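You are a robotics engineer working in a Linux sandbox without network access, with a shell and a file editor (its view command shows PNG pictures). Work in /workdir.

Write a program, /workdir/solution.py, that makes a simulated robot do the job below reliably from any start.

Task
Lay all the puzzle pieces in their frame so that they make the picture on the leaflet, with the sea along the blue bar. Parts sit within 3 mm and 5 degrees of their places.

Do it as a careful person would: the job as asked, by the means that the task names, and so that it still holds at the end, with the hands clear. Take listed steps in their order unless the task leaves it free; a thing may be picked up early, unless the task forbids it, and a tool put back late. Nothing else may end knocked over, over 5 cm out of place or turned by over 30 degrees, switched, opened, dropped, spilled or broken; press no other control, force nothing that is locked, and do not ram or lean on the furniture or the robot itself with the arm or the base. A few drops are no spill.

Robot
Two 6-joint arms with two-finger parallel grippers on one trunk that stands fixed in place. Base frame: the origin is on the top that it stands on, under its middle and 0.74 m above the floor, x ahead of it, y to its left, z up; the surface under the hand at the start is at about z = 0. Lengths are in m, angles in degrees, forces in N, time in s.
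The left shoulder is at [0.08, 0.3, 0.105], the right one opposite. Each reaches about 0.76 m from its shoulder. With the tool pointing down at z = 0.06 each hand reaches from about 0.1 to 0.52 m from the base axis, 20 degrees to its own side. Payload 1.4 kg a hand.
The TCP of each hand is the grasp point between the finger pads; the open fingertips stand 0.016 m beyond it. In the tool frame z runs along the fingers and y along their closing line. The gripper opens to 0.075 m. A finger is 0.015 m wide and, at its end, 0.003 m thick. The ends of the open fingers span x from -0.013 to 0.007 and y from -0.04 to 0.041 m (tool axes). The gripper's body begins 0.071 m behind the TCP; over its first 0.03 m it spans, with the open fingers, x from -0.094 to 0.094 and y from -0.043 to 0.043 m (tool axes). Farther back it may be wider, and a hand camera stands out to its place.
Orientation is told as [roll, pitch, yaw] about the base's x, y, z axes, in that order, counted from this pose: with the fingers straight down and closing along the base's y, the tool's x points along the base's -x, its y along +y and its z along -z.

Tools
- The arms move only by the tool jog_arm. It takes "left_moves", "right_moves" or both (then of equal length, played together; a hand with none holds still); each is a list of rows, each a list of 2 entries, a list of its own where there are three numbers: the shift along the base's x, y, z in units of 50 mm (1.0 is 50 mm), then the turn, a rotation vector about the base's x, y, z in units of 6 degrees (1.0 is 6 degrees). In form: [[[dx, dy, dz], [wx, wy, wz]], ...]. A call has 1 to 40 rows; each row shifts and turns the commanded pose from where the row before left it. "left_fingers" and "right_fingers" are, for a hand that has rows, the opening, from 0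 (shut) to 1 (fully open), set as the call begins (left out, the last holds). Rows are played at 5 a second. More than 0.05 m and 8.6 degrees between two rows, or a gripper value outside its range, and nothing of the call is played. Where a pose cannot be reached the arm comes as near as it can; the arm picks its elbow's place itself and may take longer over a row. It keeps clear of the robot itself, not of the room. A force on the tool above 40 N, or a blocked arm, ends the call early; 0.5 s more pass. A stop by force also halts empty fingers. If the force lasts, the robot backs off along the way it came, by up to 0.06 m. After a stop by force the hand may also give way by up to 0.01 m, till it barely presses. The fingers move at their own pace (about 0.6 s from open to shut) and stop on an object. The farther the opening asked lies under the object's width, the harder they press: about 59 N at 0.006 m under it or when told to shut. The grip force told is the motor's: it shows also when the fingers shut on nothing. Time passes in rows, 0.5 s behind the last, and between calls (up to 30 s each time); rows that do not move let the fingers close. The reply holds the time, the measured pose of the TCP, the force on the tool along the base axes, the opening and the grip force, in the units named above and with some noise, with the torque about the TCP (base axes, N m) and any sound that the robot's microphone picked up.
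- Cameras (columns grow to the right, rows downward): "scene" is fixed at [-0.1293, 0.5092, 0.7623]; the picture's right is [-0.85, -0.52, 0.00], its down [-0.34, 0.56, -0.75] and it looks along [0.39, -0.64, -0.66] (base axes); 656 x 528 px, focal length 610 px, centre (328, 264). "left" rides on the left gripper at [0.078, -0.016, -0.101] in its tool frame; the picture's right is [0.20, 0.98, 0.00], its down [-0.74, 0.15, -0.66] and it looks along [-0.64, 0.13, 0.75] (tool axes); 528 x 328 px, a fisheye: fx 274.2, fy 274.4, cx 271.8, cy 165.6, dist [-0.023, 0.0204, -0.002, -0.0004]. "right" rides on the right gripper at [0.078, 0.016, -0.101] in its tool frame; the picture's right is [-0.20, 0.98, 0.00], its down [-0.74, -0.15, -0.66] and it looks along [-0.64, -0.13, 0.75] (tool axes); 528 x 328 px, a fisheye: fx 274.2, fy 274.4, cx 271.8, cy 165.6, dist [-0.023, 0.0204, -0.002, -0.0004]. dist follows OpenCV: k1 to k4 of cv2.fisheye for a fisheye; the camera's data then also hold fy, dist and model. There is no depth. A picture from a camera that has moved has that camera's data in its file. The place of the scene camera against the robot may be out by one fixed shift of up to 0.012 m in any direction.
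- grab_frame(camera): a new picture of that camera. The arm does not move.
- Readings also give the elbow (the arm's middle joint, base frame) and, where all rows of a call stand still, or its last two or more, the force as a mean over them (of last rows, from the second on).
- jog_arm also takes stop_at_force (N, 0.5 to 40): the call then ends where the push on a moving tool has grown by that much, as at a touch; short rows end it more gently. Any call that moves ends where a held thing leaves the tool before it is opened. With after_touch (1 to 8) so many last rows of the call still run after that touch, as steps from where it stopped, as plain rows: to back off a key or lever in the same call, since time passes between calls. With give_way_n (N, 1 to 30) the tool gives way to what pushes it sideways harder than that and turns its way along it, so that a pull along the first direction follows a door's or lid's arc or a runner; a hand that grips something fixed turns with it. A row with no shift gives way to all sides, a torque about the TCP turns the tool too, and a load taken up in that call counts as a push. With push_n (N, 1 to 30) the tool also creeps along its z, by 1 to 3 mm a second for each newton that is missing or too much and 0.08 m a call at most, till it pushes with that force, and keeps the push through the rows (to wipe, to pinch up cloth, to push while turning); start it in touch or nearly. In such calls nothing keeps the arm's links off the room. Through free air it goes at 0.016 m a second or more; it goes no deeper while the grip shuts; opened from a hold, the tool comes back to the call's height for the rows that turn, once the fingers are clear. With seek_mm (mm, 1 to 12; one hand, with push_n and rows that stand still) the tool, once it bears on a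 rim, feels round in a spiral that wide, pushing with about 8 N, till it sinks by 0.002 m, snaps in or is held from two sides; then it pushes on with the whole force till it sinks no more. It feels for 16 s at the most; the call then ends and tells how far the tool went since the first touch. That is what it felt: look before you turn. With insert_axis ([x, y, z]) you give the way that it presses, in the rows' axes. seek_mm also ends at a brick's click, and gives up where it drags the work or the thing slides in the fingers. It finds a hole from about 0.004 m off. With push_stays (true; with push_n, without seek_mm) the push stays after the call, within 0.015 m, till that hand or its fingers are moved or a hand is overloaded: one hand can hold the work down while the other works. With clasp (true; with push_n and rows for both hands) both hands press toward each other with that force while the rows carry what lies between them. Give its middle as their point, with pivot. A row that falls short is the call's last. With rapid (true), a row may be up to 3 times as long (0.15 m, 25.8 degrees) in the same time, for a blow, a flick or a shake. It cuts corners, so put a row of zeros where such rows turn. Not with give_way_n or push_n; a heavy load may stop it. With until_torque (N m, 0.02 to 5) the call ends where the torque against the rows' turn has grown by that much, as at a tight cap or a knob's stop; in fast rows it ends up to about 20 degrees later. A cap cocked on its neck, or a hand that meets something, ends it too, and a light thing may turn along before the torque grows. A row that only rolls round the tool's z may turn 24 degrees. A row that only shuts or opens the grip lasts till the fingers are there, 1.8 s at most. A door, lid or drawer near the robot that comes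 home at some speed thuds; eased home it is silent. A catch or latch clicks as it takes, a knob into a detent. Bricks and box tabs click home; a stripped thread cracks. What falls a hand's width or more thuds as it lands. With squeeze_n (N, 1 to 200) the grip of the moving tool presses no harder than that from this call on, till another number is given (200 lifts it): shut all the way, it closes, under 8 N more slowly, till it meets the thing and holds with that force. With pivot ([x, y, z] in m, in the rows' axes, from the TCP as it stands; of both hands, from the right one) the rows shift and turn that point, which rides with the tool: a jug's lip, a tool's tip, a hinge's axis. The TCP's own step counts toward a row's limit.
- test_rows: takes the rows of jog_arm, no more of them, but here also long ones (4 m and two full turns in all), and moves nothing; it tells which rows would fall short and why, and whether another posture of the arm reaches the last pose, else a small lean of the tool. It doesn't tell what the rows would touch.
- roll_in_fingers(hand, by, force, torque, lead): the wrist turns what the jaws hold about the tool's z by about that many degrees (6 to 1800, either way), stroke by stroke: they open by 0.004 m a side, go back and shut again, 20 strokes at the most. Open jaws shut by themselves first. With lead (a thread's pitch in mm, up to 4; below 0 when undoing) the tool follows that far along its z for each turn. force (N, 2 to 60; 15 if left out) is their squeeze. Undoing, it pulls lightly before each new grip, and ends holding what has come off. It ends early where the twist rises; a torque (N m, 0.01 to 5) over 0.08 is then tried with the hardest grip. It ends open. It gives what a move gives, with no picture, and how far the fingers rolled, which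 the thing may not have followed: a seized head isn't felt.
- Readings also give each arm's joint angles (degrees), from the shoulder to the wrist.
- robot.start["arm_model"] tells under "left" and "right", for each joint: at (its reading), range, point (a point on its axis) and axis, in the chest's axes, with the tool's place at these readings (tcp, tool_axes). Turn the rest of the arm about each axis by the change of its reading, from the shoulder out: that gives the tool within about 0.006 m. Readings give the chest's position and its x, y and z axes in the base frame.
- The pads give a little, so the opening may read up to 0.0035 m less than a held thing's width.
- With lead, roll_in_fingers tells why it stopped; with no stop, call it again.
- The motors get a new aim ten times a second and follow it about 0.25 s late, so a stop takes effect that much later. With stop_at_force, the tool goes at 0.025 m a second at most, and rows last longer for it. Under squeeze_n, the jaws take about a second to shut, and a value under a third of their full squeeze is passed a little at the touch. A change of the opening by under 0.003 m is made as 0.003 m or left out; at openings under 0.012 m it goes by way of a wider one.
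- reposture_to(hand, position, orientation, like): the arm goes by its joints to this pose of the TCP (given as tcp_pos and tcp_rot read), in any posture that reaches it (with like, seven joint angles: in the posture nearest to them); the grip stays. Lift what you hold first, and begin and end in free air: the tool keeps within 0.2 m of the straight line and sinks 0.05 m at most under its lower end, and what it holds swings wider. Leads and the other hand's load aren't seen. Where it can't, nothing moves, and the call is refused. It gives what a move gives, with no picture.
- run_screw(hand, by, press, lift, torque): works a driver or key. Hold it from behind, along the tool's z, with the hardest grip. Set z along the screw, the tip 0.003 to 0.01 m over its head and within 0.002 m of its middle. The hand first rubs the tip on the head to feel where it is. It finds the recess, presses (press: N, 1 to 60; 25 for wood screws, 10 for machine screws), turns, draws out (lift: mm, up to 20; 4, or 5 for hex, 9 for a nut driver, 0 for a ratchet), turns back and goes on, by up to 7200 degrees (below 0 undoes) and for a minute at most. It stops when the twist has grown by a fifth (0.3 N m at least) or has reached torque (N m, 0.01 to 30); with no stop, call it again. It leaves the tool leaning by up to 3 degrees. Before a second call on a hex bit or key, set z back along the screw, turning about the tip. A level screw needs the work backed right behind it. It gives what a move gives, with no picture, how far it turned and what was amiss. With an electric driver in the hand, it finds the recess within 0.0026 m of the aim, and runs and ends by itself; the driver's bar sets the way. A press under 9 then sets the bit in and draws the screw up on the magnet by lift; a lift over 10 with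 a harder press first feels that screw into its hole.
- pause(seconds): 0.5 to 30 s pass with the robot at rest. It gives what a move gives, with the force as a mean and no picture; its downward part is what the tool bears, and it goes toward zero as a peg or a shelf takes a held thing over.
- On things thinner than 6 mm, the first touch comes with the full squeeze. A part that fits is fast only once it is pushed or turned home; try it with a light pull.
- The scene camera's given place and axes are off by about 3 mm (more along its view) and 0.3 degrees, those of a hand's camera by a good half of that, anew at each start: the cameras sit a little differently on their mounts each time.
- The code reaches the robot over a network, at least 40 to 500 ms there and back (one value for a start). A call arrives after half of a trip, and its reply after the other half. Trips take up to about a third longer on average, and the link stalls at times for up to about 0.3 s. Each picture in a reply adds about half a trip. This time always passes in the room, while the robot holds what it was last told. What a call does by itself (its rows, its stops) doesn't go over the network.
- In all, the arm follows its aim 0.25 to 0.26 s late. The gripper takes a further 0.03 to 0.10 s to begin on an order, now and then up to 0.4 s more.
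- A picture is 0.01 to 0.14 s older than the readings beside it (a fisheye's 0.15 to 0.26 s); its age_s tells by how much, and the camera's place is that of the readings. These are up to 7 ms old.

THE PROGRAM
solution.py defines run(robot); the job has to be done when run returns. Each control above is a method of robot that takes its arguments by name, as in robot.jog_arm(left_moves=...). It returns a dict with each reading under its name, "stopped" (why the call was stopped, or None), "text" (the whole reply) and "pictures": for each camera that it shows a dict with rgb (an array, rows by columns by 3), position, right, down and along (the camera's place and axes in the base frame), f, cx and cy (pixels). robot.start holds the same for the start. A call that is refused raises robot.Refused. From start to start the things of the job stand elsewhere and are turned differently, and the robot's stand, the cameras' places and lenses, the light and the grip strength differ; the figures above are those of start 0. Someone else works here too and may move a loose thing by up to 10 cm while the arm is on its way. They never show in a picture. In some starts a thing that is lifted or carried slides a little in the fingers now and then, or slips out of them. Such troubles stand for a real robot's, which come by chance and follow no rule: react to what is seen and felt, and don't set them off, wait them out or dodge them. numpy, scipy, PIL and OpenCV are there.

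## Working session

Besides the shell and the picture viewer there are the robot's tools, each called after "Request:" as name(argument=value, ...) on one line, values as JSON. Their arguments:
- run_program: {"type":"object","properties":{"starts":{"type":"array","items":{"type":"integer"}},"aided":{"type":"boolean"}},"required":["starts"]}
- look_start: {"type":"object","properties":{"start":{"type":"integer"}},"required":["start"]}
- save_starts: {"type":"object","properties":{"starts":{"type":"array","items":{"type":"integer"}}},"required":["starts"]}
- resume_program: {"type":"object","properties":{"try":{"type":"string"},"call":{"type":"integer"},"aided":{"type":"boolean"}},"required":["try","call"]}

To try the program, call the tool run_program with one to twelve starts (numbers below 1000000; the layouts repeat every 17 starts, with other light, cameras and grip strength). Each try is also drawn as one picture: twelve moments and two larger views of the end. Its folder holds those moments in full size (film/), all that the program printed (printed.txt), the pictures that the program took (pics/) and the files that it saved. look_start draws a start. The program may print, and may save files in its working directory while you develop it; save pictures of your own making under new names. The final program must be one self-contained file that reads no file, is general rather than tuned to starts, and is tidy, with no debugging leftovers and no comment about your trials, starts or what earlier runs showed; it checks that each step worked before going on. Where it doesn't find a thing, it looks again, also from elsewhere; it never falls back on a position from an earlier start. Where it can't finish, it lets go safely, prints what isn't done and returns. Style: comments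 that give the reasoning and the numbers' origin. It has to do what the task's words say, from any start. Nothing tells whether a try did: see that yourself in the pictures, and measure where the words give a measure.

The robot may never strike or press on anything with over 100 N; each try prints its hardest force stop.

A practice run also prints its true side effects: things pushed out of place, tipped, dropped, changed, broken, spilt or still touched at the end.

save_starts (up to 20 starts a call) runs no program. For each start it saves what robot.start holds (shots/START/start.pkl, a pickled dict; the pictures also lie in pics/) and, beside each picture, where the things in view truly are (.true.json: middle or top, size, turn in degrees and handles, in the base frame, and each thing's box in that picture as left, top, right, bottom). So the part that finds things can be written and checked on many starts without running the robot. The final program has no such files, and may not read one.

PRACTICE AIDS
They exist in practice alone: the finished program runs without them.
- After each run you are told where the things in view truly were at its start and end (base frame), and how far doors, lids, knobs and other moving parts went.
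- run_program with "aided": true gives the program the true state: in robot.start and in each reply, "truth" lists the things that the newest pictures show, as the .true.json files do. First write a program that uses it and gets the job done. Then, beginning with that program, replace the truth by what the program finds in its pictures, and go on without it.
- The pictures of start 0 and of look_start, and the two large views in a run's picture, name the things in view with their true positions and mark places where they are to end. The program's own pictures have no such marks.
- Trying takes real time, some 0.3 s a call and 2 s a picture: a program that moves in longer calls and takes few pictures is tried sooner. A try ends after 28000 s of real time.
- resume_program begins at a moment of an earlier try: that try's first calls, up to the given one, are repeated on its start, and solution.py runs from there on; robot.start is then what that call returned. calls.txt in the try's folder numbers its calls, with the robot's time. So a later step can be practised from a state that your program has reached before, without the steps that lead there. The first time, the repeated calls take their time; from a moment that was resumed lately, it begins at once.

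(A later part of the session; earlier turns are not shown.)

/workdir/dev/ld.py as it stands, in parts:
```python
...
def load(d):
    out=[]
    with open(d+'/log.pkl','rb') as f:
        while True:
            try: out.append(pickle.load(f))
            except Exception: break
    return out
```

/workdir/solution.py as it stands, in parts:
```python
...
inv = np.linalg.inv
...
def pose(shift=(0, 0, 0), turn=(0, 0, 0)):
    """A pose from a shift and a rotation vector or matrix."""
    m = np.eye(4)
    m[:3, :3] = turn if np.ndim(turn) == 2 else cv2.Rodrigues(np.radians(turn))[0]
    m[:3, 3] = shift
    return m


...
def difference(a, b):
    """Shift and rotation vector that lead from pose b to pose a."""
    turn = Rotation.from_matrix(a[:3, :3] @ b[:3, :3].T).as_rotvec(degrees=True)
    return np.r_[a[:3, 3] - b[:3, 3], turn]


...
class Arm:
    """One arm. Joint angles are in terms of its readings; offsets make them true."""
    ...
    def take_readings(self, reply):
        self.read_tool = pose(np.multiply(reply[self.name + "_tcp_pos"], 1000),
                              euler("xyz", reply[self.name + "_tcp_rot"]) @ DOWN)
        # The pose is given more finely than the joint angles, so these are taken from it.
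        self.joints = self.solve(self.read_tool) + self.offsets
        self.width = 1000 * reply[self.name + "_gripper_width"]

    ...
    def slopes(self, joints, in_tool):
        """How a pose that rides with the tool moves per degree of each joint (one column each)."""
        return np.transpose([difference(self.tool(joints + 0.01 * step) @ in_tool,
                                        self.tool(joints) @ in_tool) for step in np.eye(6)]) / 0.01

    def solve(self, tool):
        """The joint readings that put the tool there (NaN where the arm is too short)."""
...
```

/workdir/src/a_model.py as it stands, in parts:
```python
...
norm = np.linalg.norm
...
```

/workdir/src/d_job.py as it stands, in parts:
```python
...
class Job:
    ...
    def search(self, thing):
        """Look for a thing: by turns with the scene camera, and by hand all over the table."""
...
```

```bash
cd /workdir && cat > dev/dips.py <<'EOF'
import re,sys,glob,numpy as np
for d in sys.argv[1:]:
    print(d)
    cur=None; out={}
    for l in open(d+'/printed.txt'):
        m=re.search(r'LAY (\d+) (\w+) \[(.*?)\] q \[(.*?)\]',l)
        if m:
            p=np.array(m[3].split(),float); q=np.array(m[4].split(),float)
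            r=np.hypot(p[0]-60,p[1]-(300 if m[2]=='left' else -300))
            cur=(m[2][0],round(r),int(m[1]),round(q[1])); out[cur]=[]
        m=re.search(r'dip (\S+) dq \[(.*?)\]',l)
        if m: out[cur].append('%+.2f(%+.2f)'%(float(m[1]),float(m[2].split()[1])))
        if 'trim' in l: out[cur].append('t')
        if cur and l.strip().endswith('X') and 'go' in l and out[cur][-1:]!=['|']: out[cur].append('X')
        if cur and ('laid?' in l or 'does not go' in l) and out[cur][-1:]!=['|']: out[cur].append('|')
    for k in sorted(out): print('  ',k,' '.join(out[k]))
EOF
python3 dev/dips.py runs/008_start*
```

```text
runs/008_start14
   ('l', 213, 0, -12) X t +1.40(+0.19) |
   ('l', 237, 1, 5) X X X +1.26(-0.47) +0.77(-0.49) |
   ('l', 269, 4, 12) X t t t +1.56(+0.04) |
   ('l', 274, 2, 3) X t t t t t +1.41(-0.26) |
   ('l', 287, 5, 6) X t +1.47(+0.09) |
   ('l', 311, 3, 10) X t +1.53(-0.04) |
   ('l', 315, 6, 22) X -0.84(+0.13) X -0.88(+0.23) X t t +0.94(-0.66) +0.76(-0.51) -1.09(+0.56) X t t +1.00(-0.57) +0.68(-0.67) -0.85(+0.21) X t +0.90(-0.31) |
   ('l', 323, 8, 15) X t t +1.76(-0.33) +0.54(-0.51) |
   ('l', 338, 9, 23) X -0.76(-0.20) X t t t +1.40(-0.49) +0.69(-0.27) |
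   ('l', 339, 9, 39) X -0.77(+0.61) X -0.99(+0.88) X -0.91(+0.42) X t t +1.35(-0.95) +1.05(-0.77) t -0.68(+0.38) X t t +1.13(-0.99) +1.14(-0.78) t -0.82(-0.22) X |
   ('l', 350, 7, 25) X t t +1.09(-0.62) +0.60(-0.59) -0.85(+0.43) X t +1.03(-0.32) |
   ('l', 393, 11, 30) X t t t +1.50(-0.17) |
   ('l', 393, 11, 36) X t t t t +0.75(-0.32) +0.51(-0.49) -0.84(+0.61) X t +1.10(-0.47) +0.61(-0.16) -0.83(+0.68) X |
   ('r', 418, 3, 36) X t t t t t +0.82(-0.74) +0.79(-0.67) -0.52(+0.32) X t +0.99(-0.58) +0.70(-0.72) -0.59(+0.37) X -0.51(+0.42) X t +0.91(-0.42) |
   ('r', 518, 1, 51) X X -0.52(+0.48) X t t t X t t X t t t X +0.61(-0.34) -0.43(+0.48) X |
runs/008_start4
   ('r', 162, 2, -14) X t t +3.40(-0.05) -2.32(-0.38) X t +2.32(+0.46) |
   ('r', 164, 3, -13) X t t t +2.34(+0.03) |
   ('r', 180, 1, -7) X t +2.19(+0.34) |
   ('r', 205, 0, 0) X -1.31(+0.23) X t +1.49(-0.20) +0.35(-0.16) |
   ('r', 216, 6, 1) X t X t +1.52(-0.11) |
   ('r', 219, 7, 2) X t t t +1.82(+0.51) |
   ('r', 227, 5, -6) X t t +2.27(+0.17) |
   ('r', 244, 12, 3) X -1.11(-0.09) X t +1.59(-0.19) -1.55(-0.27) X t +1.19(+0.17) |
   ('r', 251, 4, 3) X t t +1.33(+0.10) |
   ('r', 273, 10, 4) X t t +1.84(+0.13) |
   ('r', 273, 10, 6) X X X
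   ('r', 275, 11, 14) X t +1.58(-0.14) |
   ('r', 282, 9, 9) X t t t +2.04(-0.15) +0.36(-0.40) -1.32(-0.17) X t t +1.54(-0.50) +0.57(-0.31) |
   ('r', 301, 8, 17) X t +1.38(-0.56) +0.68(-0.17) |
   ('r', 301, 8, 18) X t t t +1.38(-0.79) +0.91(-0.44) -1.19(-0.34) X t t t +1.25(-0.46) +0.54(-0.55) -1.05(+0.01) X +1.52(-0.46) +0.61(-0.59) -1.06(+0.31) X |
runs/008_start7
   ('l', 203, 1, 8) X t t +1.50(+0.26) |
   ('l', 207, 0, -10) X t t t t t t +1.80(+0.24) |
   ('l', 216, 2, -5) X X t +1.40(-0.02) |
   ('l', 245, 3, 7) X t t t +1.84(-0.89) +0.99(-0.84) -0.97(+0.28) X t +1.13(-0.11) |
   ('l', 258, 5, 0) X t t t t +1.31(+0.31) |
   ('l', 262, 4, 2) X t t +1.40(-0.09) |
   ('l', 268, 6, 9) X t t +1.57(-0.62) +0.67(+0.19) |
   ('l', 289, 7, 7) X -0.81(-0.30) X t +1.15(-0.43) +0.65(-0.39) |
   ('l', 306, 12, 12) X -0.76(-0.49) X -1.08(-0.42) X -0.97(+0.19) X -0.79(-0.12) X t +1.64(-0.54) +0.53(-0.53) -1.05(-0.40) X +0.92(-0.67) +0.80(-0.42) |
   ('l', 315, 9, 13) X X t t t +1.55(+0.36) |
   ('l', 316, 8, 14) X t +1.17(-0.15) |
   ('l', 325, 10, 13) X t t t t +1.84(-0.13) |
   ('l', 342, 11, 28) X t t +1.69(-0.39) +0.60(-0.41) |
```

```bash
cd /workdir && for f in runs/008_start14 runs/008_start4; do grep -B16 "does not lie right" $f/printed.txt | grep -v "best place" | cut -c1-190; echo; done; grep -v "^\[[0-9 .]*\]   " runs/008_start4/printed.txt | grep -v "PICK\|LAY"| cut -c1-150;  grep -v "^\[[0-9 .]*\]   " runs/008_start7/printed.txt | grep -v "PICK\|LAY"| cut -c1-150
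```

```text
[497 1054]   dip 0.61 dq [-0.03 -0.16 -0.04  0.01 -0.04 -0.08]
[498 1054]   grip 11 [-0.04  0.01  0.05 -0.02 -0.06 -0.03] [ 0.54  0.11 20.12] 0.97 11.5
[498 1054]   frame [318.11 149.05  12.35] [-89.72   0.15   0.35   0.99   0.98] [0.21 0.16 0.22]
[498 1054]   try 11 height 5.6 top 5.8 miss 0.61 tilt 0.1 [ 0.36 -0.26  5.65  0.22 -0.13  0.51]
[498 1054]   BLOCKED
[499 1056]   dip -0.83 dq [-0.05  0.68 -0.08  0.02  0.09  0.05]
[500 1061]   go l [375.22  64.44  42.24] err [-1.55  1.54 -5.36  0.53  0.58  0.09] dq [ 0.02  0.5   0.53 -0.24  0.03  0.07] X
[501 1061]   grip 11 [ 0.08  0.08 -0.07 -0.46  0.37 -0.33] [ 0.63  0.19 20.04] 0.98 11.5
[501 1061]   frame [318.84 149.25  14.34] [-89.58   0.53   0.37   0.99   0.96] [0.21 0.15 0.21]
[501 1061]   try 12 height 1.6 top 2.2 miss 1.33 tilt 0.7 [-0.75 -1.74  1.6   0.03  0.88  0.51]
[503 1064]   go l [373.37  66.27  74.  ] err [-2.34  1.49 -3.65  0.63  0.51 -0.1 ] dq [-0.12  0.18  0.67 -0.06  0.15  0.02] 
[504 1064]   frame [316.75 150.71  16.29] [-89.67   0.18   0.4    1.     0.95] [0.24 0.15 0.31]
[504 1064]   laid? 11 [-0.74 -1.75  0.27] [0.94 0.98 0.98 0.08 0.15]
[504 1064]   look 11:0.98 off [ 0.48  0.52 -0.85  0.77 -0.48  0.96]
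piece 11: it does not lie right


[0 0] mount left [-1.28 -2.31  0.44  0.15  0.03 -0.11] {'hand': np.float64(0.8356164383561644)}
[0 0] mount right [-3.34 -0.24  0.7  -0.11 -0.    0.08] {'hand': np.float64(0.8493150684931506)}
piece 0 laid, 0.8 mm from its place
piece 1 laid, 1.1 mm from its place
piece 2 laid, 0.5 mm from its place
piece 3 laid, 0.5 mm from its place
piece 4 laid, 0.8 mm from its place
piece 5 laid, 1.2 mm from its place
piece 6 laid, 1.3 mm from its place
piece 7 laid, 0.7 mm from its place
piece 8: it does not go into its hole
[250 523] SETDOWN 8 right [296. -32.   8.] q [ 40.73  21.96  12.04 -31.9    2.39 -88.56]
piece 8 laid, 0.9 mm from its place
piece 9 laid, 0.8 mm from its place
[332 688] STOP stopped in row 19 (right hand): the held thing left the tool; the commanded pose is now the measured one []
piece 10: the right arm stopped short
piece 10 laid, 1.4 mm from its place
piece 11 laid, 1.0 mm from its place
piece 12 laid, 0.2 mm from its place
the puzzle is laid
real 930.6791794300079 cpu 57.386538586 calls 427 clock 879.2
[0 0] mount left [-0.73 -0.18  0.46  0.06 -0.03 -0.06] {'hand': np.float64(0.863013698630137)}
[0 0] mount right [-3.35 -2.11 -0.02 -0.11 -0.    0.09] {'hand': np.float64(0.684931506849315)}
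piece 1 laid, 0.5 mm from its place
piece 2 laid, 0.1 mm from its place
piece 3 laid, 0.8 mm from its place
piece 4 laid, 0.5 mm from its place
piece 5 laid, 0.8 mm from its place
piece 6 laid, 0.2 mm from its place
piece 7 laid, 0.9 mm from its place
piece 8 laid, 0.3 mm from its place
piece 9 laid, 1.0 mm from its place
piece 10 laid, 0.8 mm from its place
piece 11: it does not go into its hole
[304 624] SETDOWN 11 left [284.  52.   8.] q [-57.48  15.9   19.42 -35.05  -1.83 -93.35]
piece 11 laid, 0.2 mm from its place
piece 0 laid, 0.7 mm from its place
piece 12: the fingers did not shut on its knob
piece 12 laid, 0.6 mm from its place
the puzzle is laid
real 1062.92369556427 cpu 115.330234446 calls 437 clock 902.5
```

```bash
cd /workdir && grep -B12 -A24 "held thing left" runs/008_start4/printed.txt | grep -v "best place" | cut -c1-170; echo ------; grep -B12 -A12 "did not shut" runs/008_start7/printed.txt | cut -c1-170; echo -----; grep -B75 "piece 11: it does not go" runs/008_start7/printed.txt | grep -v "frame\|best place\|grip" | cut -c1-170
```

```text
[319 658]   go r [  57.44 -469.89   74.  ] err [-3.83 -4.3   0.8   0.01  0.02  0.03] dq [-0.88  1.04 -1.   -0.04 -0.03  0.92] 
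[320 658]   look 10:0.99 off [ 0.83 -0.18 -0.5  -1.5  -2.61 -0.06]
[321 658] PICK 10 right [  55.78 -467.97    7.31] q [-98.6   -9.36  46.72 -35.19   2.61 -23.94] lean 0
[322 665]   go r [  54.99 -469.25   27.31] err [-3.71 -5.   -0.02 -0.14  0.02  0.04] dq [-0.8   1.15 -0.96 -0.32  0.    0.84] X
[323 665]   knob miss [ 4.1   1.44 -0.01] 0.92
[324 670]   go r [  54.69 -471.39   27.3 ] err [-0.93 -2.75  0.08  0.15 -0.07 -0.23] dq [-0.24  0.82 -0.65 -0.01  0.05  0.  ] X
[325 670]   knob miss [ 2.58 -1.47 -0.1 ] 0.94
[326 675]   go r [  53.9  -471.13   27.45] err [-2.3  -3.43  1.74 -0.51 -0.03 -0.02] dq [-0.58  0.18 -0.64 -0.04  0.11  0.55] X
[327 675]   knob miss [4.41 0.54 1.74] 0.93
[328 680]   go r [  54.31 -471.18   27.34] err [-1.29 -2.06  2.16  0.06  0.1   0.2 ] dq [-0.15  0.38 -0.84  0.5  -0.1   0.36] X
[329 680]   knob miss [2.45 0.75 2.29] 0.93
[331 683] LAY 10 right [ 331.83 -280.63   13.95] q [ 13.09   5.74  30.02 -33.41   2.63  76.54]
[332 688] STOP stopped in row 19 (right hand): the held thing left the tool; the commanded pose is now the measured one []
piece 10: the right arm stopped short
[334 691]   go r [ 263.71 -432.65   74.  ] err [ 1.27  2.05 -0.28 -0.07  0.03 -0.1 ] dq [ 0.51 -0.02  0.08 -0.08 -0.08 -0.61] 
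[336 693]   go r [ 261.72 -431.3    74.  ] err [ 1.    5.56 -0.96 -0.15  0.11 -0.41] dq [ 1.1  -0.39  0.64 -0.24 -0.18 -1.52] 
[337 693]   look 10:0.98 off [ 0.82 -0.18 -0.49 -1.49 -2.61 -0.04]
[339 697]   go r [ 256.07 -445.09   74.  ] err [ 0.85  4.07  0.17 -0.11 -0.03 -0.89] dq [ 0.65 -0.52  0.5  -0.07 -0.07 -1.55] 
[340 697]   look 10:0.99 off [ 0.82 -0.18 -0.49 -1.49 -2.61 -0.04]
[341 697] PICK 10 right [ 254.87 -444.48   13.11] q [-39.55   7.34  28.98 -34.16   2.61 -11.68] lean 0
[342 704]   go r [ 255.82 -445.64   33.11] err [ 0.77  4.62  0.15 -0.1   0.12 -0.46] dq [ 0.84 -0.47  0.5   0.01 -0.15 -1.3 ] X
[343 704]   knob miss [-3.56 -2.69  0.71] 0.99
[344 709]   go r [ 256.78 -445.4    32.56] err [ 1.02  4.39 -1.23 -0.04 -0.01 -0.57] dq [ 0.75 -0.34  0.68 -0.36 -0.03 -1.32] X
[345 709]   knob miss [-2.86 -4.22 -1.34] 0.99
[346 714]   go r [ 256.34 -445.88   32.73] err [ 1.87  1.27  1.99 -0.31 -0.37 -0.55] dq [ 0.36 -0.49 -0.01  0.03 -0.02 -0.91] X
[347 714]   knob miss [-0.04 -2.73  2.26] 0.99
[349 716] LAY 10 right [ 331.83 -280.63   13.95] q [ 12.58   3.82  32.05 -33.75   3.    86.45]
[350 723]   go r [ 331.59 -279.27   74.  ] err [-2.55  0.35 -0.61  0.03  0.1  -0.11] dq [ 0.16 -0.4   0.54 -0.06  0.05 -0.27] 
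[351 723]   grip 10 [-0.17 -0.3   0.11  0.27 -0.08  0.43] [ 1.36 -0.3  21.87] 0.93 11.4
[351 723]   frame [ 275.23 -252.9    14.36] [-89.57   0.17   0.43   0.91   0.88] [0.12 0.34 0.18]
[351 723]   try 0 height 37.2 top 37.3 miss 11.48 tilt 5.8 [-0.57 -1.92 37.22  0.15 -0.01 -0.74]
[352 728]   go r [ 331.96 -279.49   46.2 ] err [ 0.44  0.87  0.99 -0.06  0.11 -0.26] dq [ 0.18  0.21 -0.46  0.36 -0.04 -0.44] X
[353 728]   grip 10 [-0.1  -0.02  0.19 -0.06 -0.15 -0.25] [ 1.25 -0.32 22.06] 0.93 11.4
[353 728]   frame [ 277.   -253.     13.93] [-89.63   0.29   0.42   0.89   0.89] [0.13 0.22 0.15]
[353 728]   try 1 height 10.9 top 11.5 miss 1.91 tilt 0.4 [-1.11  0.13 10.93  0.71  0.48  0.62]
------
[369 763]   frame [318.56 265.89  14.02] [-87.71   0.91   0.53   0.77   0.83] [0.1  0.1  0.22]
[369 763]   laid? 0 [-0.45 -0.5  -0.1 ] [ 0.91  0.96  0.96 -0.43  0.19]
piece 0 laid, 0.7 mm from its place
[371 773]   go l [414.83 642.37  74.  ] err [ 3.57  3.76  8.29  0.37 -0.79  0.08] dq [ 0.17  1.39 -4.49  2.22 -0.14 -0.09] 
[372 773]   look 12:1.00 off [ 1.99 -0.06 -0.36  0.09  1.7  -0.52]
[373 773] PICK 12 left [411.47 646.23  12.19] q [ 32.5   51.37 -33.94 -18.17  12.26 -93.9 ] lean 14
[374 779]   go l [413.3  643.09  31.56] err [ 0.92 -2.41 -0.59 -0.42  0.55  0.08] dq [-0.29  0.78 -1.31  1.32 -0.03  0.38] X
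[375 779]   knob miss [ 3.2   3.56 -2.53] 1.0
[376 784]   go l [416.27 644.47  34.12] err [ 3.96  0.65  8.14  0.45 -0.75  0.01] dq [-0.18  0.11 -2.04  1.11 -0.05  0.2 ] X
[377 784]   knob miss [-0.01 -4.72  9.37] 1.0
[378 789]   go l [415.07 644.69  33.13] err [ 1.8   1.34 -0.17  0.13 -0.03  0.18] dq [-0.02  0.74 -1.28  0.49  0.1   0.21] X
[379 789]   knob miss [-1.84 -1.43 -1.09] 1.0
piece 12: the fingers did not shut on its knob
[382 795]   go l [417.11 645.71  74.  ] err [ 3.8   3.48  7.75  0.69 -0.95  0.14] dq [ 0.07  0.96 -3.5   1.39  0.03  0.07] 
[384 796]   go l [415.06 643.56  74.  ] err [ 1.26  0.77 -2.29 -0.29  0.52  0.11] dq [-0.03  1.65 -2.52  1.49  0.06  0.15] 
[385 796]   look 12:1.00 off [ 1.9  -0.04 -0.38  0.1   1.7  -0.52]
[386 796] PICK 12 left [414.   646.59  12.86] q [ 32.46  52.1  -35.45 -17.37  12.26 -93.77] lean 14
[387 803]   go l [415.83 643.45  32.23] err [0.2  0.85 4.01 0.18 0.12 0.04] dq [ 0.    0.19 -1.2   1.01  0.22  0.04] X
[388 803]   knob miss [-1.8   5.17  2.2 ] 1.0
[389 808]   go l [421.73 645.21  33.64] err [ 0.98 -0.27  0.38  0.06 -0.1   0.18] dq [-0.09  0.21 -0.47  0.22 -0.    0.27] X
[390 808]   knob miss [ 1.47 -0.79  0.21] 1.0
[392 810] LAY 12 left [351.16 207.35  13.89] q [-36.1   12.37  26.65 -36.89  12.42 -82.87]
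[393 814]   go l [348.77 202.8   74.  ] err [-2.81 -1.48 -2.44 -1.55 -0.18 -0.02] dq [ 0.06 -1.14  1.47 -1.38 -1.17 -0.11] 
[394 814]   grip 12 [ 3.4   0.47  2.23 -0.04 -0.02 -0.01] [ 3.79  0.51 21.62] 1.0 11.6
[394 814]   frame [322.06 262.44  14.87] [-88.08   0.32   0.45   0.92   0.92] [0.12 0.17 0.14]
-----
[273 563]   try 2 height 8.8 top 9.1 miss 1.47 tilt 0.6 [ 0.16  0.14  8.82  0.06 -0.61 -0.01]
[274 568]   trim [ 0.    0.    0.   -0.27  0.    0.  ] dq [ 0.11  0.05 -0.08  0.01  0.06 -0.01]
[275 568]   try 3 height 8.5 top 9.1 miss 1.02 tilt 0.7 [ 0.06  1.98  8.53  0.51 -0.67  0.13]
[276 572]   trim [ 0.    0.    0.    0.1  -0.26  0.  ] dq [ 0.02  0.   -0.   -0.04  0.04 -0.02]
[277 572]   try 4 height 8.6 top 9.1 miss 0.45 tilt 0.7 [ 0.51  1.65  8.56  0.33 -0.78  0.14]
[278 575]   dip 1.02 dq [ 0.03 -0.53  0.05 -0.02 -0.   -0.03]
[279 575]   try 5 height 6.1 top 6.4 miss 0.50 tilt 0.7 [ 0.25  1.07  6.06  0.04 -0.67  0.09]
[280 577]   dip 0.58 dq [-0.03 -0.51 -0.07  0.03  0.1   0.03]
[281 577]   try 6 height 6.0 top 6.3 miss 0.58 tilt 0.7 [ 0.21  1.1   5.99  0.09 -0.64  0.07]
[281 577]   BLOCKED
[282 579]   dip -0.89 dq [ 0.02  0.63  0.1  -0.05 -0.06 -0.02]
[283 584]   go l [382.82 183.01  43.68] err [ 0.02  0.93 -2.29  0.05  0.57  0.08] dq [ 0.2   0.58 -0.23  0.21 -0.13 -0.12] X
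[284 584]   try 7 height 7.7 top 7.9 miss 2.54 tilt 1.2 [-1.62  1.65  7.67 -0.28 -0.1   0.49]
[285 589]   trim [ 0.    0.    0.   -0.07 -0.8  -0.32] dq [ 0.13  0.05 -0.08 -0.01  0.21 -0.1 ]
[286 589]   try 8 height 7.2 top 7.6 miss 1.12 tilt 0.9 [ 0.27  2.01  7.2   0.13 -0.71  0.14]
[287 591]   dip -0.67 dq [ 0.06  0.52 -0.01  0.05 -0.08  0.04]
[288 596]   go l [382.48 181.94  44.21] err [ 1.04  0.72  0.15 -0.19 -0.06  0.36] dq [ 0.26  0.03 -0.1  -0.06 -0.16  0.11] X
[289 596]   try 9 height 10.1 top 10.6 miss 1.99 tilt 0.9 [-0.39  2.9  10.09  0.55 -0.42  0.55]
[290 600]   trim [ 0.    0.    0.    0.14 -0.58 -0.34] dq [ 0.07  0.03 -0.04 -0.1   0.16 -0.12]
[291 600]   try 10 height 10.1 top 10.7 miss 0.99 tilt 0.8 [ 0.5   2.53 10.07  0.55 -0.81  0.13]
[292 603]   dip 1.29 dq [ 0.01 -0.41 -0.05  0.09  0.01 -0.01]
[293 603]   try 11 height 6.0 top 6.4 miss 1.08 tilt 0.8 [ 0.12  1.58  6.    0.06 -0.68  0.01]
[294 605]   dip 0.57 dq [-0.08 -0.58  0.01  0.02  0.1  -0.02]
[295 605]   try 12 height 6.0 top 6.3 miss 1.08 tilt 0.8 [ 0.11  1.57  5.98 -0.07 -0.53  0.  ]
[295 605]   BLOCKED
[296 607]   dip -0.89 dq [ 0.07  0.58 -0.05  0.05 -0.04  0.03]
[297 612]   go l [381.59 180.82  43.72] err [ 1.77 -0.36  2.35 -0.06 -0.25 -0.1 ] dq [ 0.01  0.03 -0.64  0.35  0.02 -0.12] X
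[298 612]   try 13 height 11.8 top 12.3 miss 1.10 tilt 0.6 [ 0.72  3.03 11.77  0.93 -0.13  0.24]
[299 617]   trim [ 0.    0.    0.    0.19 -0.21 -0.  ] dq [ 0.03 -0.02  0.06  0.12 -0.07 -0.03]
[300 617]   try 14 height 12.2 top 12.5 miss 1.27 tilt 0.6 [ 0.55  0.95 12.16  0.42 -0.26  0.21]
[301 621]   trim [ 0.    0.    0.   -0.25 -0.   -0.  ] dq [-0.13  0.05 -0.06 -0.04  0.06  0.03]
[302 621]   try 15 height 11.8 top 12.3 miss 0.95 tilt 0.7 [ 1.37  2.84 11.76  0.73 -0.33  0.21]
[303 624]   dip 1.58 dq [-0.04 -0.71  0.02 -0.06  0.03  0.04]
piece 11: it does not go into its hole
```

```bash
cd /workdir && cat dev/ld.py && cat > dev/sync.py <<'EOF'
import sys,numpy as np,pickle
sys.path.insert(0,'/workdir'); sys.path.insert(0,'/workdir/dev')
import solution as S
def it(d):
    f=open(d+'/log.pkl','rb')
    while True:
        try: yield pickle.load(f)
        except EOFError: return
def data(d):
    out=[]
    for i,(n,a,r) in enumerate(it(d)):
        if n=='start':
            class R: start=r
            arms={k:S.Arm(R,k,np.zeros(6)) for k in ('left','right')}
            sent={k:arms[k].read_tool.copy() for k in arms}
        if n=='jog_arm':
            for k in arms:
                rows=a.get(k+'_moves')
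                if not rows: continue
                qs=[]
                for row in rows:
                    sent[k]=S.pose(sent[k][:3,3]+np.array(row[0])*50, S.pose(turn=np.array(row[1])*6)[:3,:3]@sent[k][:3,:3]); qs.append(arms[k].solve(sent[k]))
                arms[k].take_readings(r)
                if r['stopped'] or 'out of reach' in r['text']:
                    out.append((i,k,'STOP',None,None,None)); sent[k]=arms[k].read_tool.copy(); continue
                qs=np.array(qs)
                if len(qs)>=17 and np.ptp(qs[-8:,1])>1 and np.ptp(qs[-8:,0])>0.4 and np.sum(np.diff(np.sign(np.diff(qs[-16::2,1])))!=0)>=4:
                    out.append((i,k,'X',arms[k].joints,S.difference(arms[k].read_tool,sent[k]),arms[k].joints-qs[-1]))
    return out,arms
if __name__=='__main__':
    for d in sys.argv[1:]:
        out,arms=data(d)
        pickle.dump(out,open(d+'/sync.pkl','wb'))
        for k in arms:
            seg=[]
            for o in out+[(0,k,'STOP')]:
                if o[1]!=k: continue
                if o[2]=='X': seg.append(o); continue
                if len(seg)>=4:
                    # dq = b + Jinv c
                    A=[];y=[]
                    for _,_,_,q,e,dq in seg:
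                        Ji=np.linalg.inv(arms[k].slopes(q,np.eye(4)))
                        A.append(np.c_[np.eye(6),Ji]); y.append(dq)
                    A=np.vstack(A);y=np.concatenate(y)
                    x=np.linalg.solve(A.T@A/0.09+np.diag([1/0.3**2]*6+[1/25]*3+[1]*3),A.T@y/0.09)
                    print(d[-8:],k,seg[0][0],seg[-1][0],len(seg),'joint',x[:6],'cart',x[6:],'res',(y-A@x).reshape(-1,6).std(0),'raw',y.reshape(-1,6).std(0))
                seg=[]
EOF
python3 dev/sync.py runs/008_start*
```

```text
import pickle
def load(d):
    out=[]
    with open(d+'/log.pkl','rb') as f:
        while True:
            try: out.append(pickle.load(f))
            except Exception: break
    return out
_start14 left 9 1411 54 joint [-0.49  0.38  1.3  -1.04  0.58  0.64] cart [-0.3   0.57  4.94 -0.57  0.06 -0.3 ] res [0.39 0.68 0.95 0.96 0.17 0.76] raw [0.37 0.77 1.16 1.07 0.16 0.76]
_start14 right 262 357 16 joint [ 0.02 -0.07  0.43 -0.05  0.24 -0.04] cart [ 0.32  1.13 -0.48 -0.18 -0.11 -0.05] res [0.11 0.22 0.37 0.32 0.08 0.14] raw [0.1  0.39 0.58 0.52 0.08 0.13]
8_start4 right 9 328 44 joint [-0.03  0.44 -0.12  0.2   0.03  0.09] cart [-2.65 -0.41 -0.24  0.01 -0.08 -0.05] res [0.2  0.24 0.31 0.19 0.16 0.24] raw [0.36 0.38 0.52 0.27 0.15 0.37]
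8_start4 right 342 406 12 joint [-0.09  0.03  0.17 -0.05 -0.   -0.21] cart [-0.03  1.78  0.51  0.07  0.09 -0.17] res [0.1  0.23 0.39 0.23 0.11 0.17] raw [0.11 0.26 0.67 0.27 0.1  0.2 ]
8_start7 left 9 416 54 joint [-0.09  0.27  0.07  0.29  0.13 -0.27] cart [ 2.07  1.78 -0.21 -0.12 -0.    0.34] res [0.21 0.34 0.45 0.32 0.2  0.22] raw [0.26 0.48 0.89 0.53 0.2  0.25]
```

```bash
cd /workdir && python3 - <<'EOF'
import pickle,numpy as np
np.set_printoptions(precision=1,suppress=True,linewidth=200)
for d,k in (('runs/008_start4','right'),('runs/008_start14','left')):
    out=pickle.load(open(d+'/sync.pkl','rb'))
    print(d)
    for j,o in enumerate(out):
        if o[1]==k:
            if o[2]=='STOP': print(o[0],'STOP')
            elif d[-2:]!='14' or j%3==0 or o[0]>480: print(o[0],o[3][[0,1,2,5]].round(),o[4],np.array2string(o[5],precision=1))
EOF
```

```text
runs/008_start4
9 [ 77.  40. -17. -99.] [-0.2  0.4  1.4 -0.   0.1  0.1] [ 0.   0.1 -0.5  0.4  0.1  0.1]
11 [ 77.  40. -17. -99.] [-0.1  2.   2.9  0.6  0.   0.1] [ 0.  -0.2 -0.3 -0.   0.1  0.1]
13 [ 77.  41. -17. -99.] [-1.3  0.6  0.5  0.2  0.3  0.1] [ 0.1 -0.  -0.  -0.1  0.3  0.1]
19 [39. -3. 38.  1.] [-2.4 -1.2 -2.1 -0.2  0.5  0. ] [ 0.   0.1  0.5 -0.1  0.2 -0. ]
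22 [39. -3. 37.  1.] [-1.4 -0.9 -1.1 -0.2  0.3 -0.1] [ 0.   0.1  0.3  0.  -0.  -0.1]
37 [-33.  33.  -5.  65.] [-3.5  1.5 -3.1  0.3  0.6 -0. ] [-0.1 -0.   0.9 -0.2 -0.1  0. ]
39 [-33.  32.  -4.  65.] [-4.   2.1 -3.2  0.5  0.8  0.3] [-0.   0.1  0.7  0.2 -0.   0.3]
41 [-33.  32.  -5.  65.] [-2.   0.3 -1.8  0.2  0.2  0.2] [-0.1 -0.   0.5 -0.1  0.   0.3]
47 [ 28. -10.  43.  12.] [-3.2 -1.3 -1.  -0.2  0.6  0.1] [ 0.  -0.1  0.4  0.3  0.1  0.1]
60 [ 58.  24.   7. -94.] [-2.7 -1.5 -2.7 -0.6  0.4 -0. ] [ 0.2  0.2  0.4  0.1 -0.  -0.3]
62 [ 58.  24.   7. -94.] [-2.5 -0.9 -2.4 -0.1  0.5  0.2] [ 0.1  0.1  0.5 -0.2  0.3  0.1]
68 [ 17. -17.  48.  43.] [-1.4 -0.3  0.1 -0.2  0.2  0. ] [ 0.1 -0.1  0.1  0.2 -0.1 -0.1]
77 [ 20. -14.  47.  40.] [-3.   0.2 -1.  -0.2  0.3 -0. ] [ 0.4 -0.2  0.5  0.1 -0.  -0.4]
90 [-56.  20.  13. -87.] [-0.6  1.6 -2.3  0.5  0.1  0.1] [-0.   0.3  0.2  0.   0.2  0.1]
96 [ -3. -15.  47.  43.] [-4.   0.5 -1.2  0.1  0.8  0. ] [ 0.  -0.   0.4  0.4  0.1  0. ]
113 [-24.  12.  24.  70.] [-3.7  0.9 -1.1  0.1  0.4  0.1] [-0.1 -0.3  0.7  0.  -0.1  0.1]
119 [ 22.   2.  32. -62.] [-4.  -1.2 -1.8 -0.   0.6 -0. ] [-0.1 -0.2  0.7  0.   0.2  0. ]
134 [-57.  -9.  44. -91.] [-1.6  0.5 -1.   0.2  0.  -0.2] [-0.4 -0.   0.3 -0.1  0.1  0.2]
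141 [31. -8. 41. 89.] [-1.7 -0.1  0.4 -0.2  0.1  0.1] [ 0.3 -0.3  0.1  0.2 -0.1 -0.1]
156 [ 32.  40. -17. -96.] [-4.5 -2.2 -1.2 -0.1  0.4 -0.1] [ 0.  -0.8  1.6 -0.4  0.1 -0.1]
158 [ 32.  40. -17. -96.] [-4.  -0.8 -1.3  0.   0.2 -0.1] [ 0.1 -0.8  1.7 -0.7  0.1 -0.2]
164 [ 9. -1. 35. 31.] [-2.7 -0.8 -1.7 -0.1  0.9 -0.2] [-0.1  0.4  0.2  0.3  0.1 -0. ]
168 [11. -2. 37. 29.] [-4.1 -1.  -1.9 -0.1  0.8  0.1] [-0.1  0.   0.5  0.3  0.1  0.2]
181 [44. 31. -2.  1.] [-3.6 -2.3 -2.7 -0.5  0.5 -0.1] [ 0.1 -0.1  1.  -0.2 -0.  -0.2]
187 [-16.   0.  34. -24.] [-3.8 -1.4 -1.9  0.2  0.4 -0.1] [-0.6 -0.2  0.7 -0.1  0.1  0.5]
204 [ 59.  36. -12.  84.] [-3.9 -0.6 -0.7 -0.4 -0.1 -0.1] [ 0.5 -0.3  0.7 -0.1 -0.2 -0.6]
206 [ 59.  36. -11.  85.] [-3.2 -0.1 -2.8 -0.3  0.  -0. ] [ 0.4  0.   0.6 -0.4 -0.1 -0.5]
208 [ 59.  36. -11.  85.] [-3.4 -0.5 -3.7 -0.4  0.  -0.1] [ 0.4  0.1  0.8 -0.5 -0.2 -0.6]
210 [ 58.  36. -11.  86.] [-3.8 -4.  -4.7 -0.9  0.4  0.2] [ 0.2 -0.1  1.3 -0.2 -0.1 -0.1]
216 [29. 16. 16. 33.] [-4.1 -1.5 -2.9 -0.6  0.7  0.1] [ 0.2  0.1  0.7  0.1 -0.1 -0.1]
229 [29. 16. 16. 33.] [-5.4 -1.5 -2.7 -0.3  0.5 -0. ] [ 0.2 -0.4  1.3 -0.3 -0.  -0.3]
242 [29. 16. 16. 33.] [-3.4 -1.  -1.9 -0.3  0.3 -0. ] [ 0.2 -0.3  0.8 -0.2 -0.1 -0.2]
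249 [29. 16. 16. 33.] [-3.4 -0.2 -2.5 -0.3  0.4 -0. ] [ 0.3 -0.   0.7 -0.2 -0.1 -0.3]
261 [ 40.  22.  11. -82.] [-3.3 -0.2 -3.5 -0.2  0.5 -0.2] [ 0.2  0.1  0.8 -0.4  0.2 -0.4]
267 [30. 15. 16. 39.] [-3.4 -1.2 -2.9 -0.3  0.4 -0. ] [ 0.2 -0.1  0.9 -0.3 -0.1 -0.2]
282 [-59.  24.   6.  91.] [-3.6 -1.4  0.2 -0.1  0.3  0. ] [-0.5 -0.1  0.1  0.  -0.3  0.5]
284 [-59.  24.   8.  91.] [-3.6  0.7 -4.   0.6  0.5 -0.1] [-0.4  0.4  0.4 -0.  -0.1  0.3]
286 [-59.  24.   8.  91.] [-2.4  0.4 -4.4  0.5  0.5  0.1] [-0.2  0.6  0.2 -0.1 -0.2  0.3]
292 [  6.   7.  26. -67.] [-4.5 -1.3 -0.1  0.1  0.4 -0.2] [-0.2 -0.7  0.8  0.2  0.1  0.1]
305 [  6.   7.  27. -67.] [-5.4 -1.7 -1.   0.1  0.7 -0. ] [-0.3 -0.4  0.8  0.3  0.2  0.3]
322 [-99.  -8.  46. -23.] [-3.3 -0.4 -1.5  0.5 -0.3  0.1] [-1.   1.  -0.3 -0.1  0.1  1.1]
324 [-99.  -9.  46. -24.] [-1.7  0.3 -1.2  0.8 -0.3 -0.2] [-0.7  1.  -0.3  0.2  0.2  0.5]
326 [-99. -10.  46. -23.] [-3.3 -1.3  0.3  0.1 -0.3 -0.1] [-1.1  0.6 -0.5  0.1  0.3  1. ]
328 [-99.  -9.  46. -23.] [-3.  -0.9  1.3  0.5 -0.2  0.2] [-0.8  0.8 -0.9  0.7  0.1  1. ]
332 STOP
342 [-39.   7.  29. -13.] [-1.4  2.3 -0.7  0.4  0.5 -0.4] [ 0.1  0.1  0.2  0.3  0.  -0.5]
344 [-38.   7.  30. -13.] [-1.1  3.4 -2.   0.4  0.4 -0.6] [ 0.3  0.1  0.5 -0.1  0.1 -0.9]
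346 [-39.   7.  29. -13.] [ 0.1  1.5  0.7  0.1  0.1 -0.7] [ 0.1 -0.2  0.1  0.2  0.1 -0.8]
352 [13.  2. 31. 87.] [-1.   0.1  0.  -0.1  0.6 -0.5] [ 0.   0.4 -0.4  0.6  0.1 -0.6]
367 [61. 17. 18. 28.] [-0.2  1.1 -1.  -0.3  0.1 -0.5] [ 0.1  0.6 -0.4  0.2 -0.  -0.5]
369 [61. 16. 19. 28.] [-0.1 -0.7 -0.3 -0.2  0.  -0.4] [-0.   0.1 -0.   0.1 -0.1 -0.4]
375 [-7. 12. 21.  6.] [-0.7  1.   0.2  0.2  0.1 -0.3] [ 0.  -0.1  0.1  0.1  0.2 -0.4]
388 [ 65.  54. -41. 105.] [ 1.3  3.8  5.4  0.8 -0.1 -0.3] [-0.   0.5 -2.2  1.   0.3 -0.3]
390 [ 65.  53. -36. 105.] [-0.6  0.9 -1.1  0.   0.  -0.5] [ 0.1  0.4 -0.6  0.2 -0.  -0.6]
396 [17.  9. 30. 72.] [-0.4  1.1 -1.8 -0.1  0.2 -0.3] [ 0.2  0.5 -0.  -0.1  0.1 -0.5]
399 [17.  8. 30. 72.] [-2.3  1.4  0.2 -0.   0.1 -0.6] [ 0.3 -0.1  0.1  0.3  0.2 -0.9]
406 [18. -0. 38. 70.] [-3.5  0.5 -1.1  0.   0.4 -0.7] [ 0.2 -0.1  0.3  0.2  0.2 -0.9]
runs/008_start14
9 [ 63. -20.  54. -46.] [ 0.3 -1.7 -0.1 -0.2  0.3 -0.3] [-0.6 -0.   0.1  0.2  0.1  0.3]
35 [-52.   1.  33. -90.] [-0.9  2.  -1.6  0.4  0.2 -0.3] [ 0.1  0.   0.3  0.1  0.1 -0.3]
64 [-15.  10.  22.  -6.] [-0.7  1.1 -0.8  0.2  0.3 -0.2] [ 0.1  0.1  0.1  0.1  0.1 -0.3]
100 [ 35.  46. -29.  98.] [-2.8  0.2 -2.9 -0.2  0.3  0. ] [ 0.2 -0.2  1.  -0.4 -0.  -0.2]
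106 [ 34.  47. -30.  98.] [-1.4  2.5  1.7 -0.1 -0.2 -0.1] [ 0.4 -0.  -0.3  0.3 -0.2 -0.5]
118 [-38.  19.  10. -23.] [-3.7  2.8 -3.2  0.3  0.5 -0.1] [-0.  -0.2  1.2 -0.3 -0.  -0.1]
153 [-25.  41. -19. -88.] [-3.5  2.4 -2.9  0.1  0.3  0.1] [ 0.1 -0.6  1.7 -0.8 -0.1 -0. ]
183 [ 21.  25.   6. -38.] [-2.9  0.4 -2.1 -0.   0.1 -0. ] [ 0.2 -0.3  1.  -0.6 -0.  -0.2]
208 [-53.  58. -42. 103.] [-2.6 -0.1 -0.5  0.2  0.   0.1] [-0.3 -0.4  0.8 -0.4  0.1  0.3]
220 [-7. 39. -9. 43.] [-4.2  0.3 -6.6  0.5  1.   0.1] [-0.1  0.3  1.3 -0.7  0.3  0.4]
249 [-7. 38. -9. 43.] [-2.4  0.8 -3.   0.5  0.1  0.1] [-0.1 -0.3  1.1 -0.7  0.4  0.3]
373 [-54. -10.  47.  92.] [-5.   0.7 -3.4  0.5  0.3 -0. ] [-1.1  0.1  0.7 -0.2  0.1  1. ]
383 [-34.   2.  31. -17.] [-4.4  0.1 -2.8  0.4  0.2  0.1] [-0.6 -0.2  1.  -0.4  0.3  0.7]
404 [-41.   9.  24.  90.] [-5.4  1.6 -3.3  0.6  0.4 -0. ] [-0.5 -0.3  1.1 -0.1  0.2  0.5]
428 [-15.  22.   8.  44.] [-7.5  1.6 -5.4  0.6  0.6  0.1] [-0.2 -0.6  2.2 -0.8  0.4  0.3]
476 [-41.  34. -12. -40.] [-5.8  1.1 -1.9  0.  -0.1  0.1] [-0.4 -1.2  2.3 -1.2  0.1  0.5]
491 [-41.  34. -12. -40.] [-4.8 -0.2 -2.2 -0.1 -0.3  0.2] [-0.5 -1.   2.2 -1.4  0.1  0.7]
500 [-41.  35. -12. -40.] [-5.6  1.2 -7.6  0.4  0.3  0.3] [-0.4 -0.4  2.5 -1.6  0.1  0.7]
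533 [-31.  29.  -1.  80.] [-7.9  0.2 -5.7  0.7  0.7  0.1] [-0.6 -0.3  1.9 -0.6  0.2  0.8]
535 [-31.  29.  -2.  80.] [-6.3 -0.2 -3.5  0.3  0.3  0. ] [-0.5 -0.6  1.7 -0.7  0.1  0.5]
541 [-31.  29.  -4.  79.] [-4.9 -1.  -2.6  0.5  0.   0.2] [-0.6 -0.6  1.4 -0.6  0.4  0.9]
1405 [ 19.  43. -23.  17.] [-5.5  0.5 -3.1 -0.8  2.8 -2.3] [-0.   2.2 -2.5  3.2  0.2 -2.3]
1407 [ 19.  46. -27.  15.] [-5.1 -0.5 -1.6 -0.7  2.8 -2.3] [-0.2  2.2 -2.9  3.5  0.3 -2.1]
1409 [ 18.  48. -30.  13.] [-6.6 -0.3 -6.  -0.9  3.4 -2.5] [-0.1  2.7 -2.5  3.3  0.4 -2.3]
1411 [ 18.  51. -34.  11.] [-6.1 -1.8 -4.8 -0.8  3.1 -2.4] [-0.4  2.4 -2.4  3.2  0.4 -2. ]
1570 STOP
```

```bash
cd /workdir && head -c 1500 runs/008_start4/calls.txt; echo; python3 - <<'EOF'
import sys; sys.path.insert(0,'dev')
from sync import it
for i,(n,a,r) in enumerate(it('runs/008_start4')):
    if i in (9,332): print(n, {k:(v if k[-5:]!='moves' else v[:2]) for k,v in a.items()}); print(r['text']); print(r.keys())
    if i>332: break
EOF
```

```text
1 9.0 s jog_arm
2 9.3 s test_rows
3 14.8 s jog_arm
4 15.1 s grab_frame
5 15.8 s test_rows
6 20.6 s jog_arm
7 20.8 s grab_frame
8 21.6 s test_rows
9 27.1 s jog_arm
10 27.3 s grab_frame
11 32.2 s jog_arm
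12 32.5 s grab_frame
13 37.3 s jog_arm
14 37.5 s grab_frame
15 39.6 s jog_arm
16 39.9 s test_rows
17 46.0 s jog_arm
18 46.2 s grab_frame
19 51.4 s jog_arm
20 51.6 s grab_frame
21 53.7 s jog_arm
22 58.5 s jog_arm
23 58.7 s grab_frame
24 63.0 s jog_arm
25 63.2 s grab_frame
26 65.3 s jog_arm
27 65.6 s grab_frame
28 67.7 s jog_arm
29 67.9 s grab_frame
30 70.0 s jog_arm
31 71.5 s jog_arm
32 71.8 s grab_frame
33 72.5 s test_rows
34 77.0 s jog_arm
35 77.2 s grab_frame
36 78.5 s test_rows
37 84.0 s jog_arm
38 84.2 s grab_frame
39 89.1 s jog_arm
40 89.3 s grab_frame
41 94.2 s jog_arm
42 94.5 s grab_frame
43 96.7 s jog_arm
44 97.0 s test_rows
45 101.5 s jog_arm
46 101.7 s grab_frame
47 106.6 s jog_arm
48 106.9 s grab_frame
49 111.2 s jog_arm
50 111.5 s grab_frame
51 113.6 s jog_arm
52 113.8 s grab_frame
53 116.0 s jog_arm
54 117.5 s jog_arm
55 117.8 s grab_frame
56 118.3 s test_rows
57 123.2 s jog_arm
58 123.5 s grab_frame
59 124.5 s test_rows
60 130.1 s jog_arm
61 130.3 s grab_frame
62 135.2 s jog_arm
63 135.4 s grab_frame
64 137.5 s jog_arm
65 137.8 s test_rows
66 144.1 s jog_arm
67 144.3 s grab_frame
68 149.3 s jog_arm
69 149.5 s grab_frame
70 153.9 s jog_arm
71 154.1 s grab_frame
72 158.5 s jog_arm
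73 158.7 s grab_frame
74 160.9 s jog_arm
75 161.1 s grab_frame
76 163.2 s jog_arm
77 1
jog_arm {'right_moves': [[[0.33664895790261457, -0.1788235046619502, -0.047764107860847387], [-0.010589782387333177, -0.1596750415749311, 0.16668191551000536]], [[0.11250194971133283, -0.1171305343625636, -0.02776720764288825], [0.006765526260007758, 0.02691927249265397, -0.05525603102230042]]], 'right_fingers': 0.5066666666666667}
clock: 27.1
left_tcp_pos: [0.1978, 0.5204, 0.1173]
left_tcp_rot: [0.4, 0.3, 56.9]
left_ft_force: [2.9, 3.6, 2.5]
left_ft_torque: [-0.06, 0.05, 0.01]
left_gripper_width: 0.075
left_grip_force: 0.0
left_joint angles: [-57.6, 7.3, 0.0, 98.7, 74.4, 90.4, -0.6]
left_elbow: [0.0891, 0.3449, 0.3669]
right_tcp_pos: [0.109, 0.1368, 0.0287]
right_tcp_rot: [-2.6, 2.1, -21.9]
right_ft_force: [0.7, 1.6, -0.4]
right_ft_torque: [-0.03, 0.0, 0.04]
right_gripper_width: 0.0381
right_grip_force: 0.0
right_joint angles: [77.0, 40.1, 0.0, 72.8, 69.4, 87.5, 98.8]
right_elbow: [0.1029, -0.1152, 0.307]
right joints allow a turn about the tool's z of: [10.0, -220.0]
chest position: [0.0, -0.0002, 0.1052]
chest axes: [[1.0, 0.0, 0.0], [0.0, 1.0, 0.0], [0.0, 0.0, 1.0]]
dict_keys(['stopped', 'text', 'clock', 'left_tcp_pos', 'left_tcp_rot', 'left_ft_force', 'left_ft_torque', 'left_gripper_width', 'left_grip_force', 'left_joint angles', 'left_elbow', 'right_tcp_pos', 'right_tcp_rot', 'right_ft_force', 'right_ft_torque', 'right_gripper_width', 'right_grip_force', 'right_joint angles', 'right_elbow', "right joints allow a turn about the tool's z of", 'chest position', 'chest axes', 'pictures'])
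jog_arm {'right_moves': [[[0.0018201708820608075, -0.029214069605069427, 0.45972755053345227], [-0.16731779369342548, 0.018218470555337058, -0.010225752599279951]], [[0.0015096559300864954, 0.010912878039447379, 0.3115991143506517], [1.1507992663775125e-15, -2.3180060105812534e-16, 2.441006432794934e-17]]]}
clock: 688.0
left_tcp_pos: [0.1981, 0.52, 0.1171]
left_tcp_rot: [0.3, 0.4, 57.0]
left_ft_force: [0.0, 0.0, 0.0]
left_ft_torque: [0.0, -0.03, 0.01]
left_gripper_width: 0.075
left_grip_force: 0.0
left_joint angles: [-57.6, 7.3, 0.0, 98.7, 74.4, 90.3, -0.6]
left_elbow: [0.0891, 0.3448, 0.367]
right_tcp_pos: [0.2586, -0.4246, 0.0726]
right_tcp_rot: [2.3, 2.3, -39.6]
right_ft_force: [0.4, -0.5, -0.1]
right_ft_torque: [-0.02, 0.01, 0.05]
right_gripper_width: 0.0
right_grip_force: 42.1
right_joint angles: [-34.7, 4.6, 0.0, 112.3, 65.2, 87.5, 4.8]
right_elbow: [0.094, -0.3231, 0.3681]
right joints allow a turn about the tool's z of: [120.0, -130.0]
chest position: [0.0, -0.0002, 0.1052]
chest axes: [[1.0, 0.0, 0.0], [0.0, 1.0, 0.0], [0.0, 0.0, 1.0]]
stopped in row 19 (right hand): the held thing left the tool; the commanded pose is now the measured one
dict_keys(['stopped', 'text', 'clock', 'left_tcp_pos', 'left_tcp_rot', 'left_ft_force', 'left_ft_torque', 'left_gripper_width', 'left_grip_force', 'left_joint angles', 'left_elbow', 'right_tcp_pos', 'right_tcp_rot', 'right_ft_force', 'right_ft_torque', 'right_gripper_width', 'right_grip_force', 'right_joint angles', 'right_elbow', "right joints allow a turn about the tool's z of", 'chest position', 'chest axes', 'stopped in row 19 (right hand)', 'pictures'])
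```

```bash
cd /workdir && cat > dev/sync2.py <<'EOF'
import sys,numpy as np,pickle
sys.path.insert(0,'/workdir'); sys.path.insert(0,'/workdir/dev')
from sync import it
np.set_printoptions(precision=1,suppress=True,linewidth=200)
for d,k in (('runs/008_start4','right'),('runs/008_start14','left'),('runs/008_start7','left')):
    rows=[(i,np.array(a[k+'_moves'])) for i,(n,a,r) in enumerate(it(d)) if n=='jog_arm' and a.get(k+'_moves')]
    pickle.dump(rows,open(d+'/rows.pkl','wb'))
    print(d,sum(len(r) for i,r in rows))
    for lim in (50,150,320,540):
        R=np.concatenate([r for i,r in rows if i<=lim])
        print(lim,len(R),[ ((R.round(n)-R).sum(0)[0]*50) for n in (2,3)], 'small', (R[np.linalg.norm(R[:,0],axis=1)<0.02,0].sum(0)*50))
EOF
python3 dev/sync2.py; python3 - <<'EOF'
import pickle,numpy as np
np.set_printoptions(precision=1,suppress=True,linewidth=200)
out=pickle.load(open('/workdir/runs/008_start7/sync.pkl','rb'))
E=[(o[0],*o[4]) for o in out if o[1]=='left' and o[2]=='X']
E=np.array(E)
for i in range(0,len(E),6): print(E[i:i+6].mean(0))
EOF
```

```text
runs/008_start4 2986
50 369 [array([-3.7, -0.1,  6.3]), array([ 0.2, -0.2, -0.1])] small [-0.6 -1.1 -0.2]
150 1081 [array([-9.1,  0.8, 13.7]), array([ 0.4, -0.2, -0.1])] small [-0.9 -1.2 -1.4]
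320 2233 [array([-18.6,   0.8,   9.1]), array([ 0.9, -0.3,  0.7])] small [ -4.3  -2.2 -18.4]
540 2986 [array([-18.6,  -0.7,  11.5]), array([ 0.9, -0.2,  0.4])] small [ -3.5  -2.4 -19.1]
runs/008_start14 3474
50 365 [array([-3. , -0.6,  0.9]), array([ 0. , -0.7, -0. ])] small [-1.8  0.2 -4. ]
150 1092 [array([-0. , -4.5,  9.3]), array([ 0.1, -1.2, -0.4])] small [-2.2  0.  -3.1]
320 1820 [array([ -4.3, -11.6,  18.8]), array([ 0.5, -0.2, -0.1])] small [-0.5  0.9  2.4]
540 2746 [array([ -6.8, -15.8,  25.1]), array([-0.4,  0.4, -0.5])] small [ -2.2   4.5 -12.9]
runs/008_start7 2958
50 332 [array([-5.8,  2.1,  0.5]), array([-0.3, -0.2,  0. ])] small [-0.5 -0.5  0. ]
150 1013 [array([-10.7,   3. ,   1.2]), array([-0.3, -0.1, -0.7])] small [-3.3  1.3 -4.1]
320 2186 [array([-11.2,  -3.9,  10.6]), array([-0.9, -0.3, -0.9])] small [ -5.5   1.5 -10.5]
540 2958 [array([-10. ,  -2.7,  11.1]), array([-0.3, -0.2, -0.6])] small [ -6.6   1.9 -13.2]
[21.   0.2  1.2  0.6  0.1  0.1  0. ]
[68.   0.1  1.7 -1.9  0.2  0.4 -0.1]
[112.2  -0.5   1.5  -2.8   0.3   0.6  -0. ]
[167.   -0.5   1.9  -2.5   0.2   0.6  -0. ]
[213.2  -0.2   3.5  -3.5   0.4   0.3  -0. ]
[259.8   0.5   2.2  -2.7   0.    0.6  -0.1]
[318.2   1.6   2.2  -1.4  -0.1   0.4  -0.1]
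[375.8   1.1   1.6  -0.5  -0.1   0.7  -0.1]
[403.5   1.1   3.8  -1.2   0.5   0.7   0.1]
```

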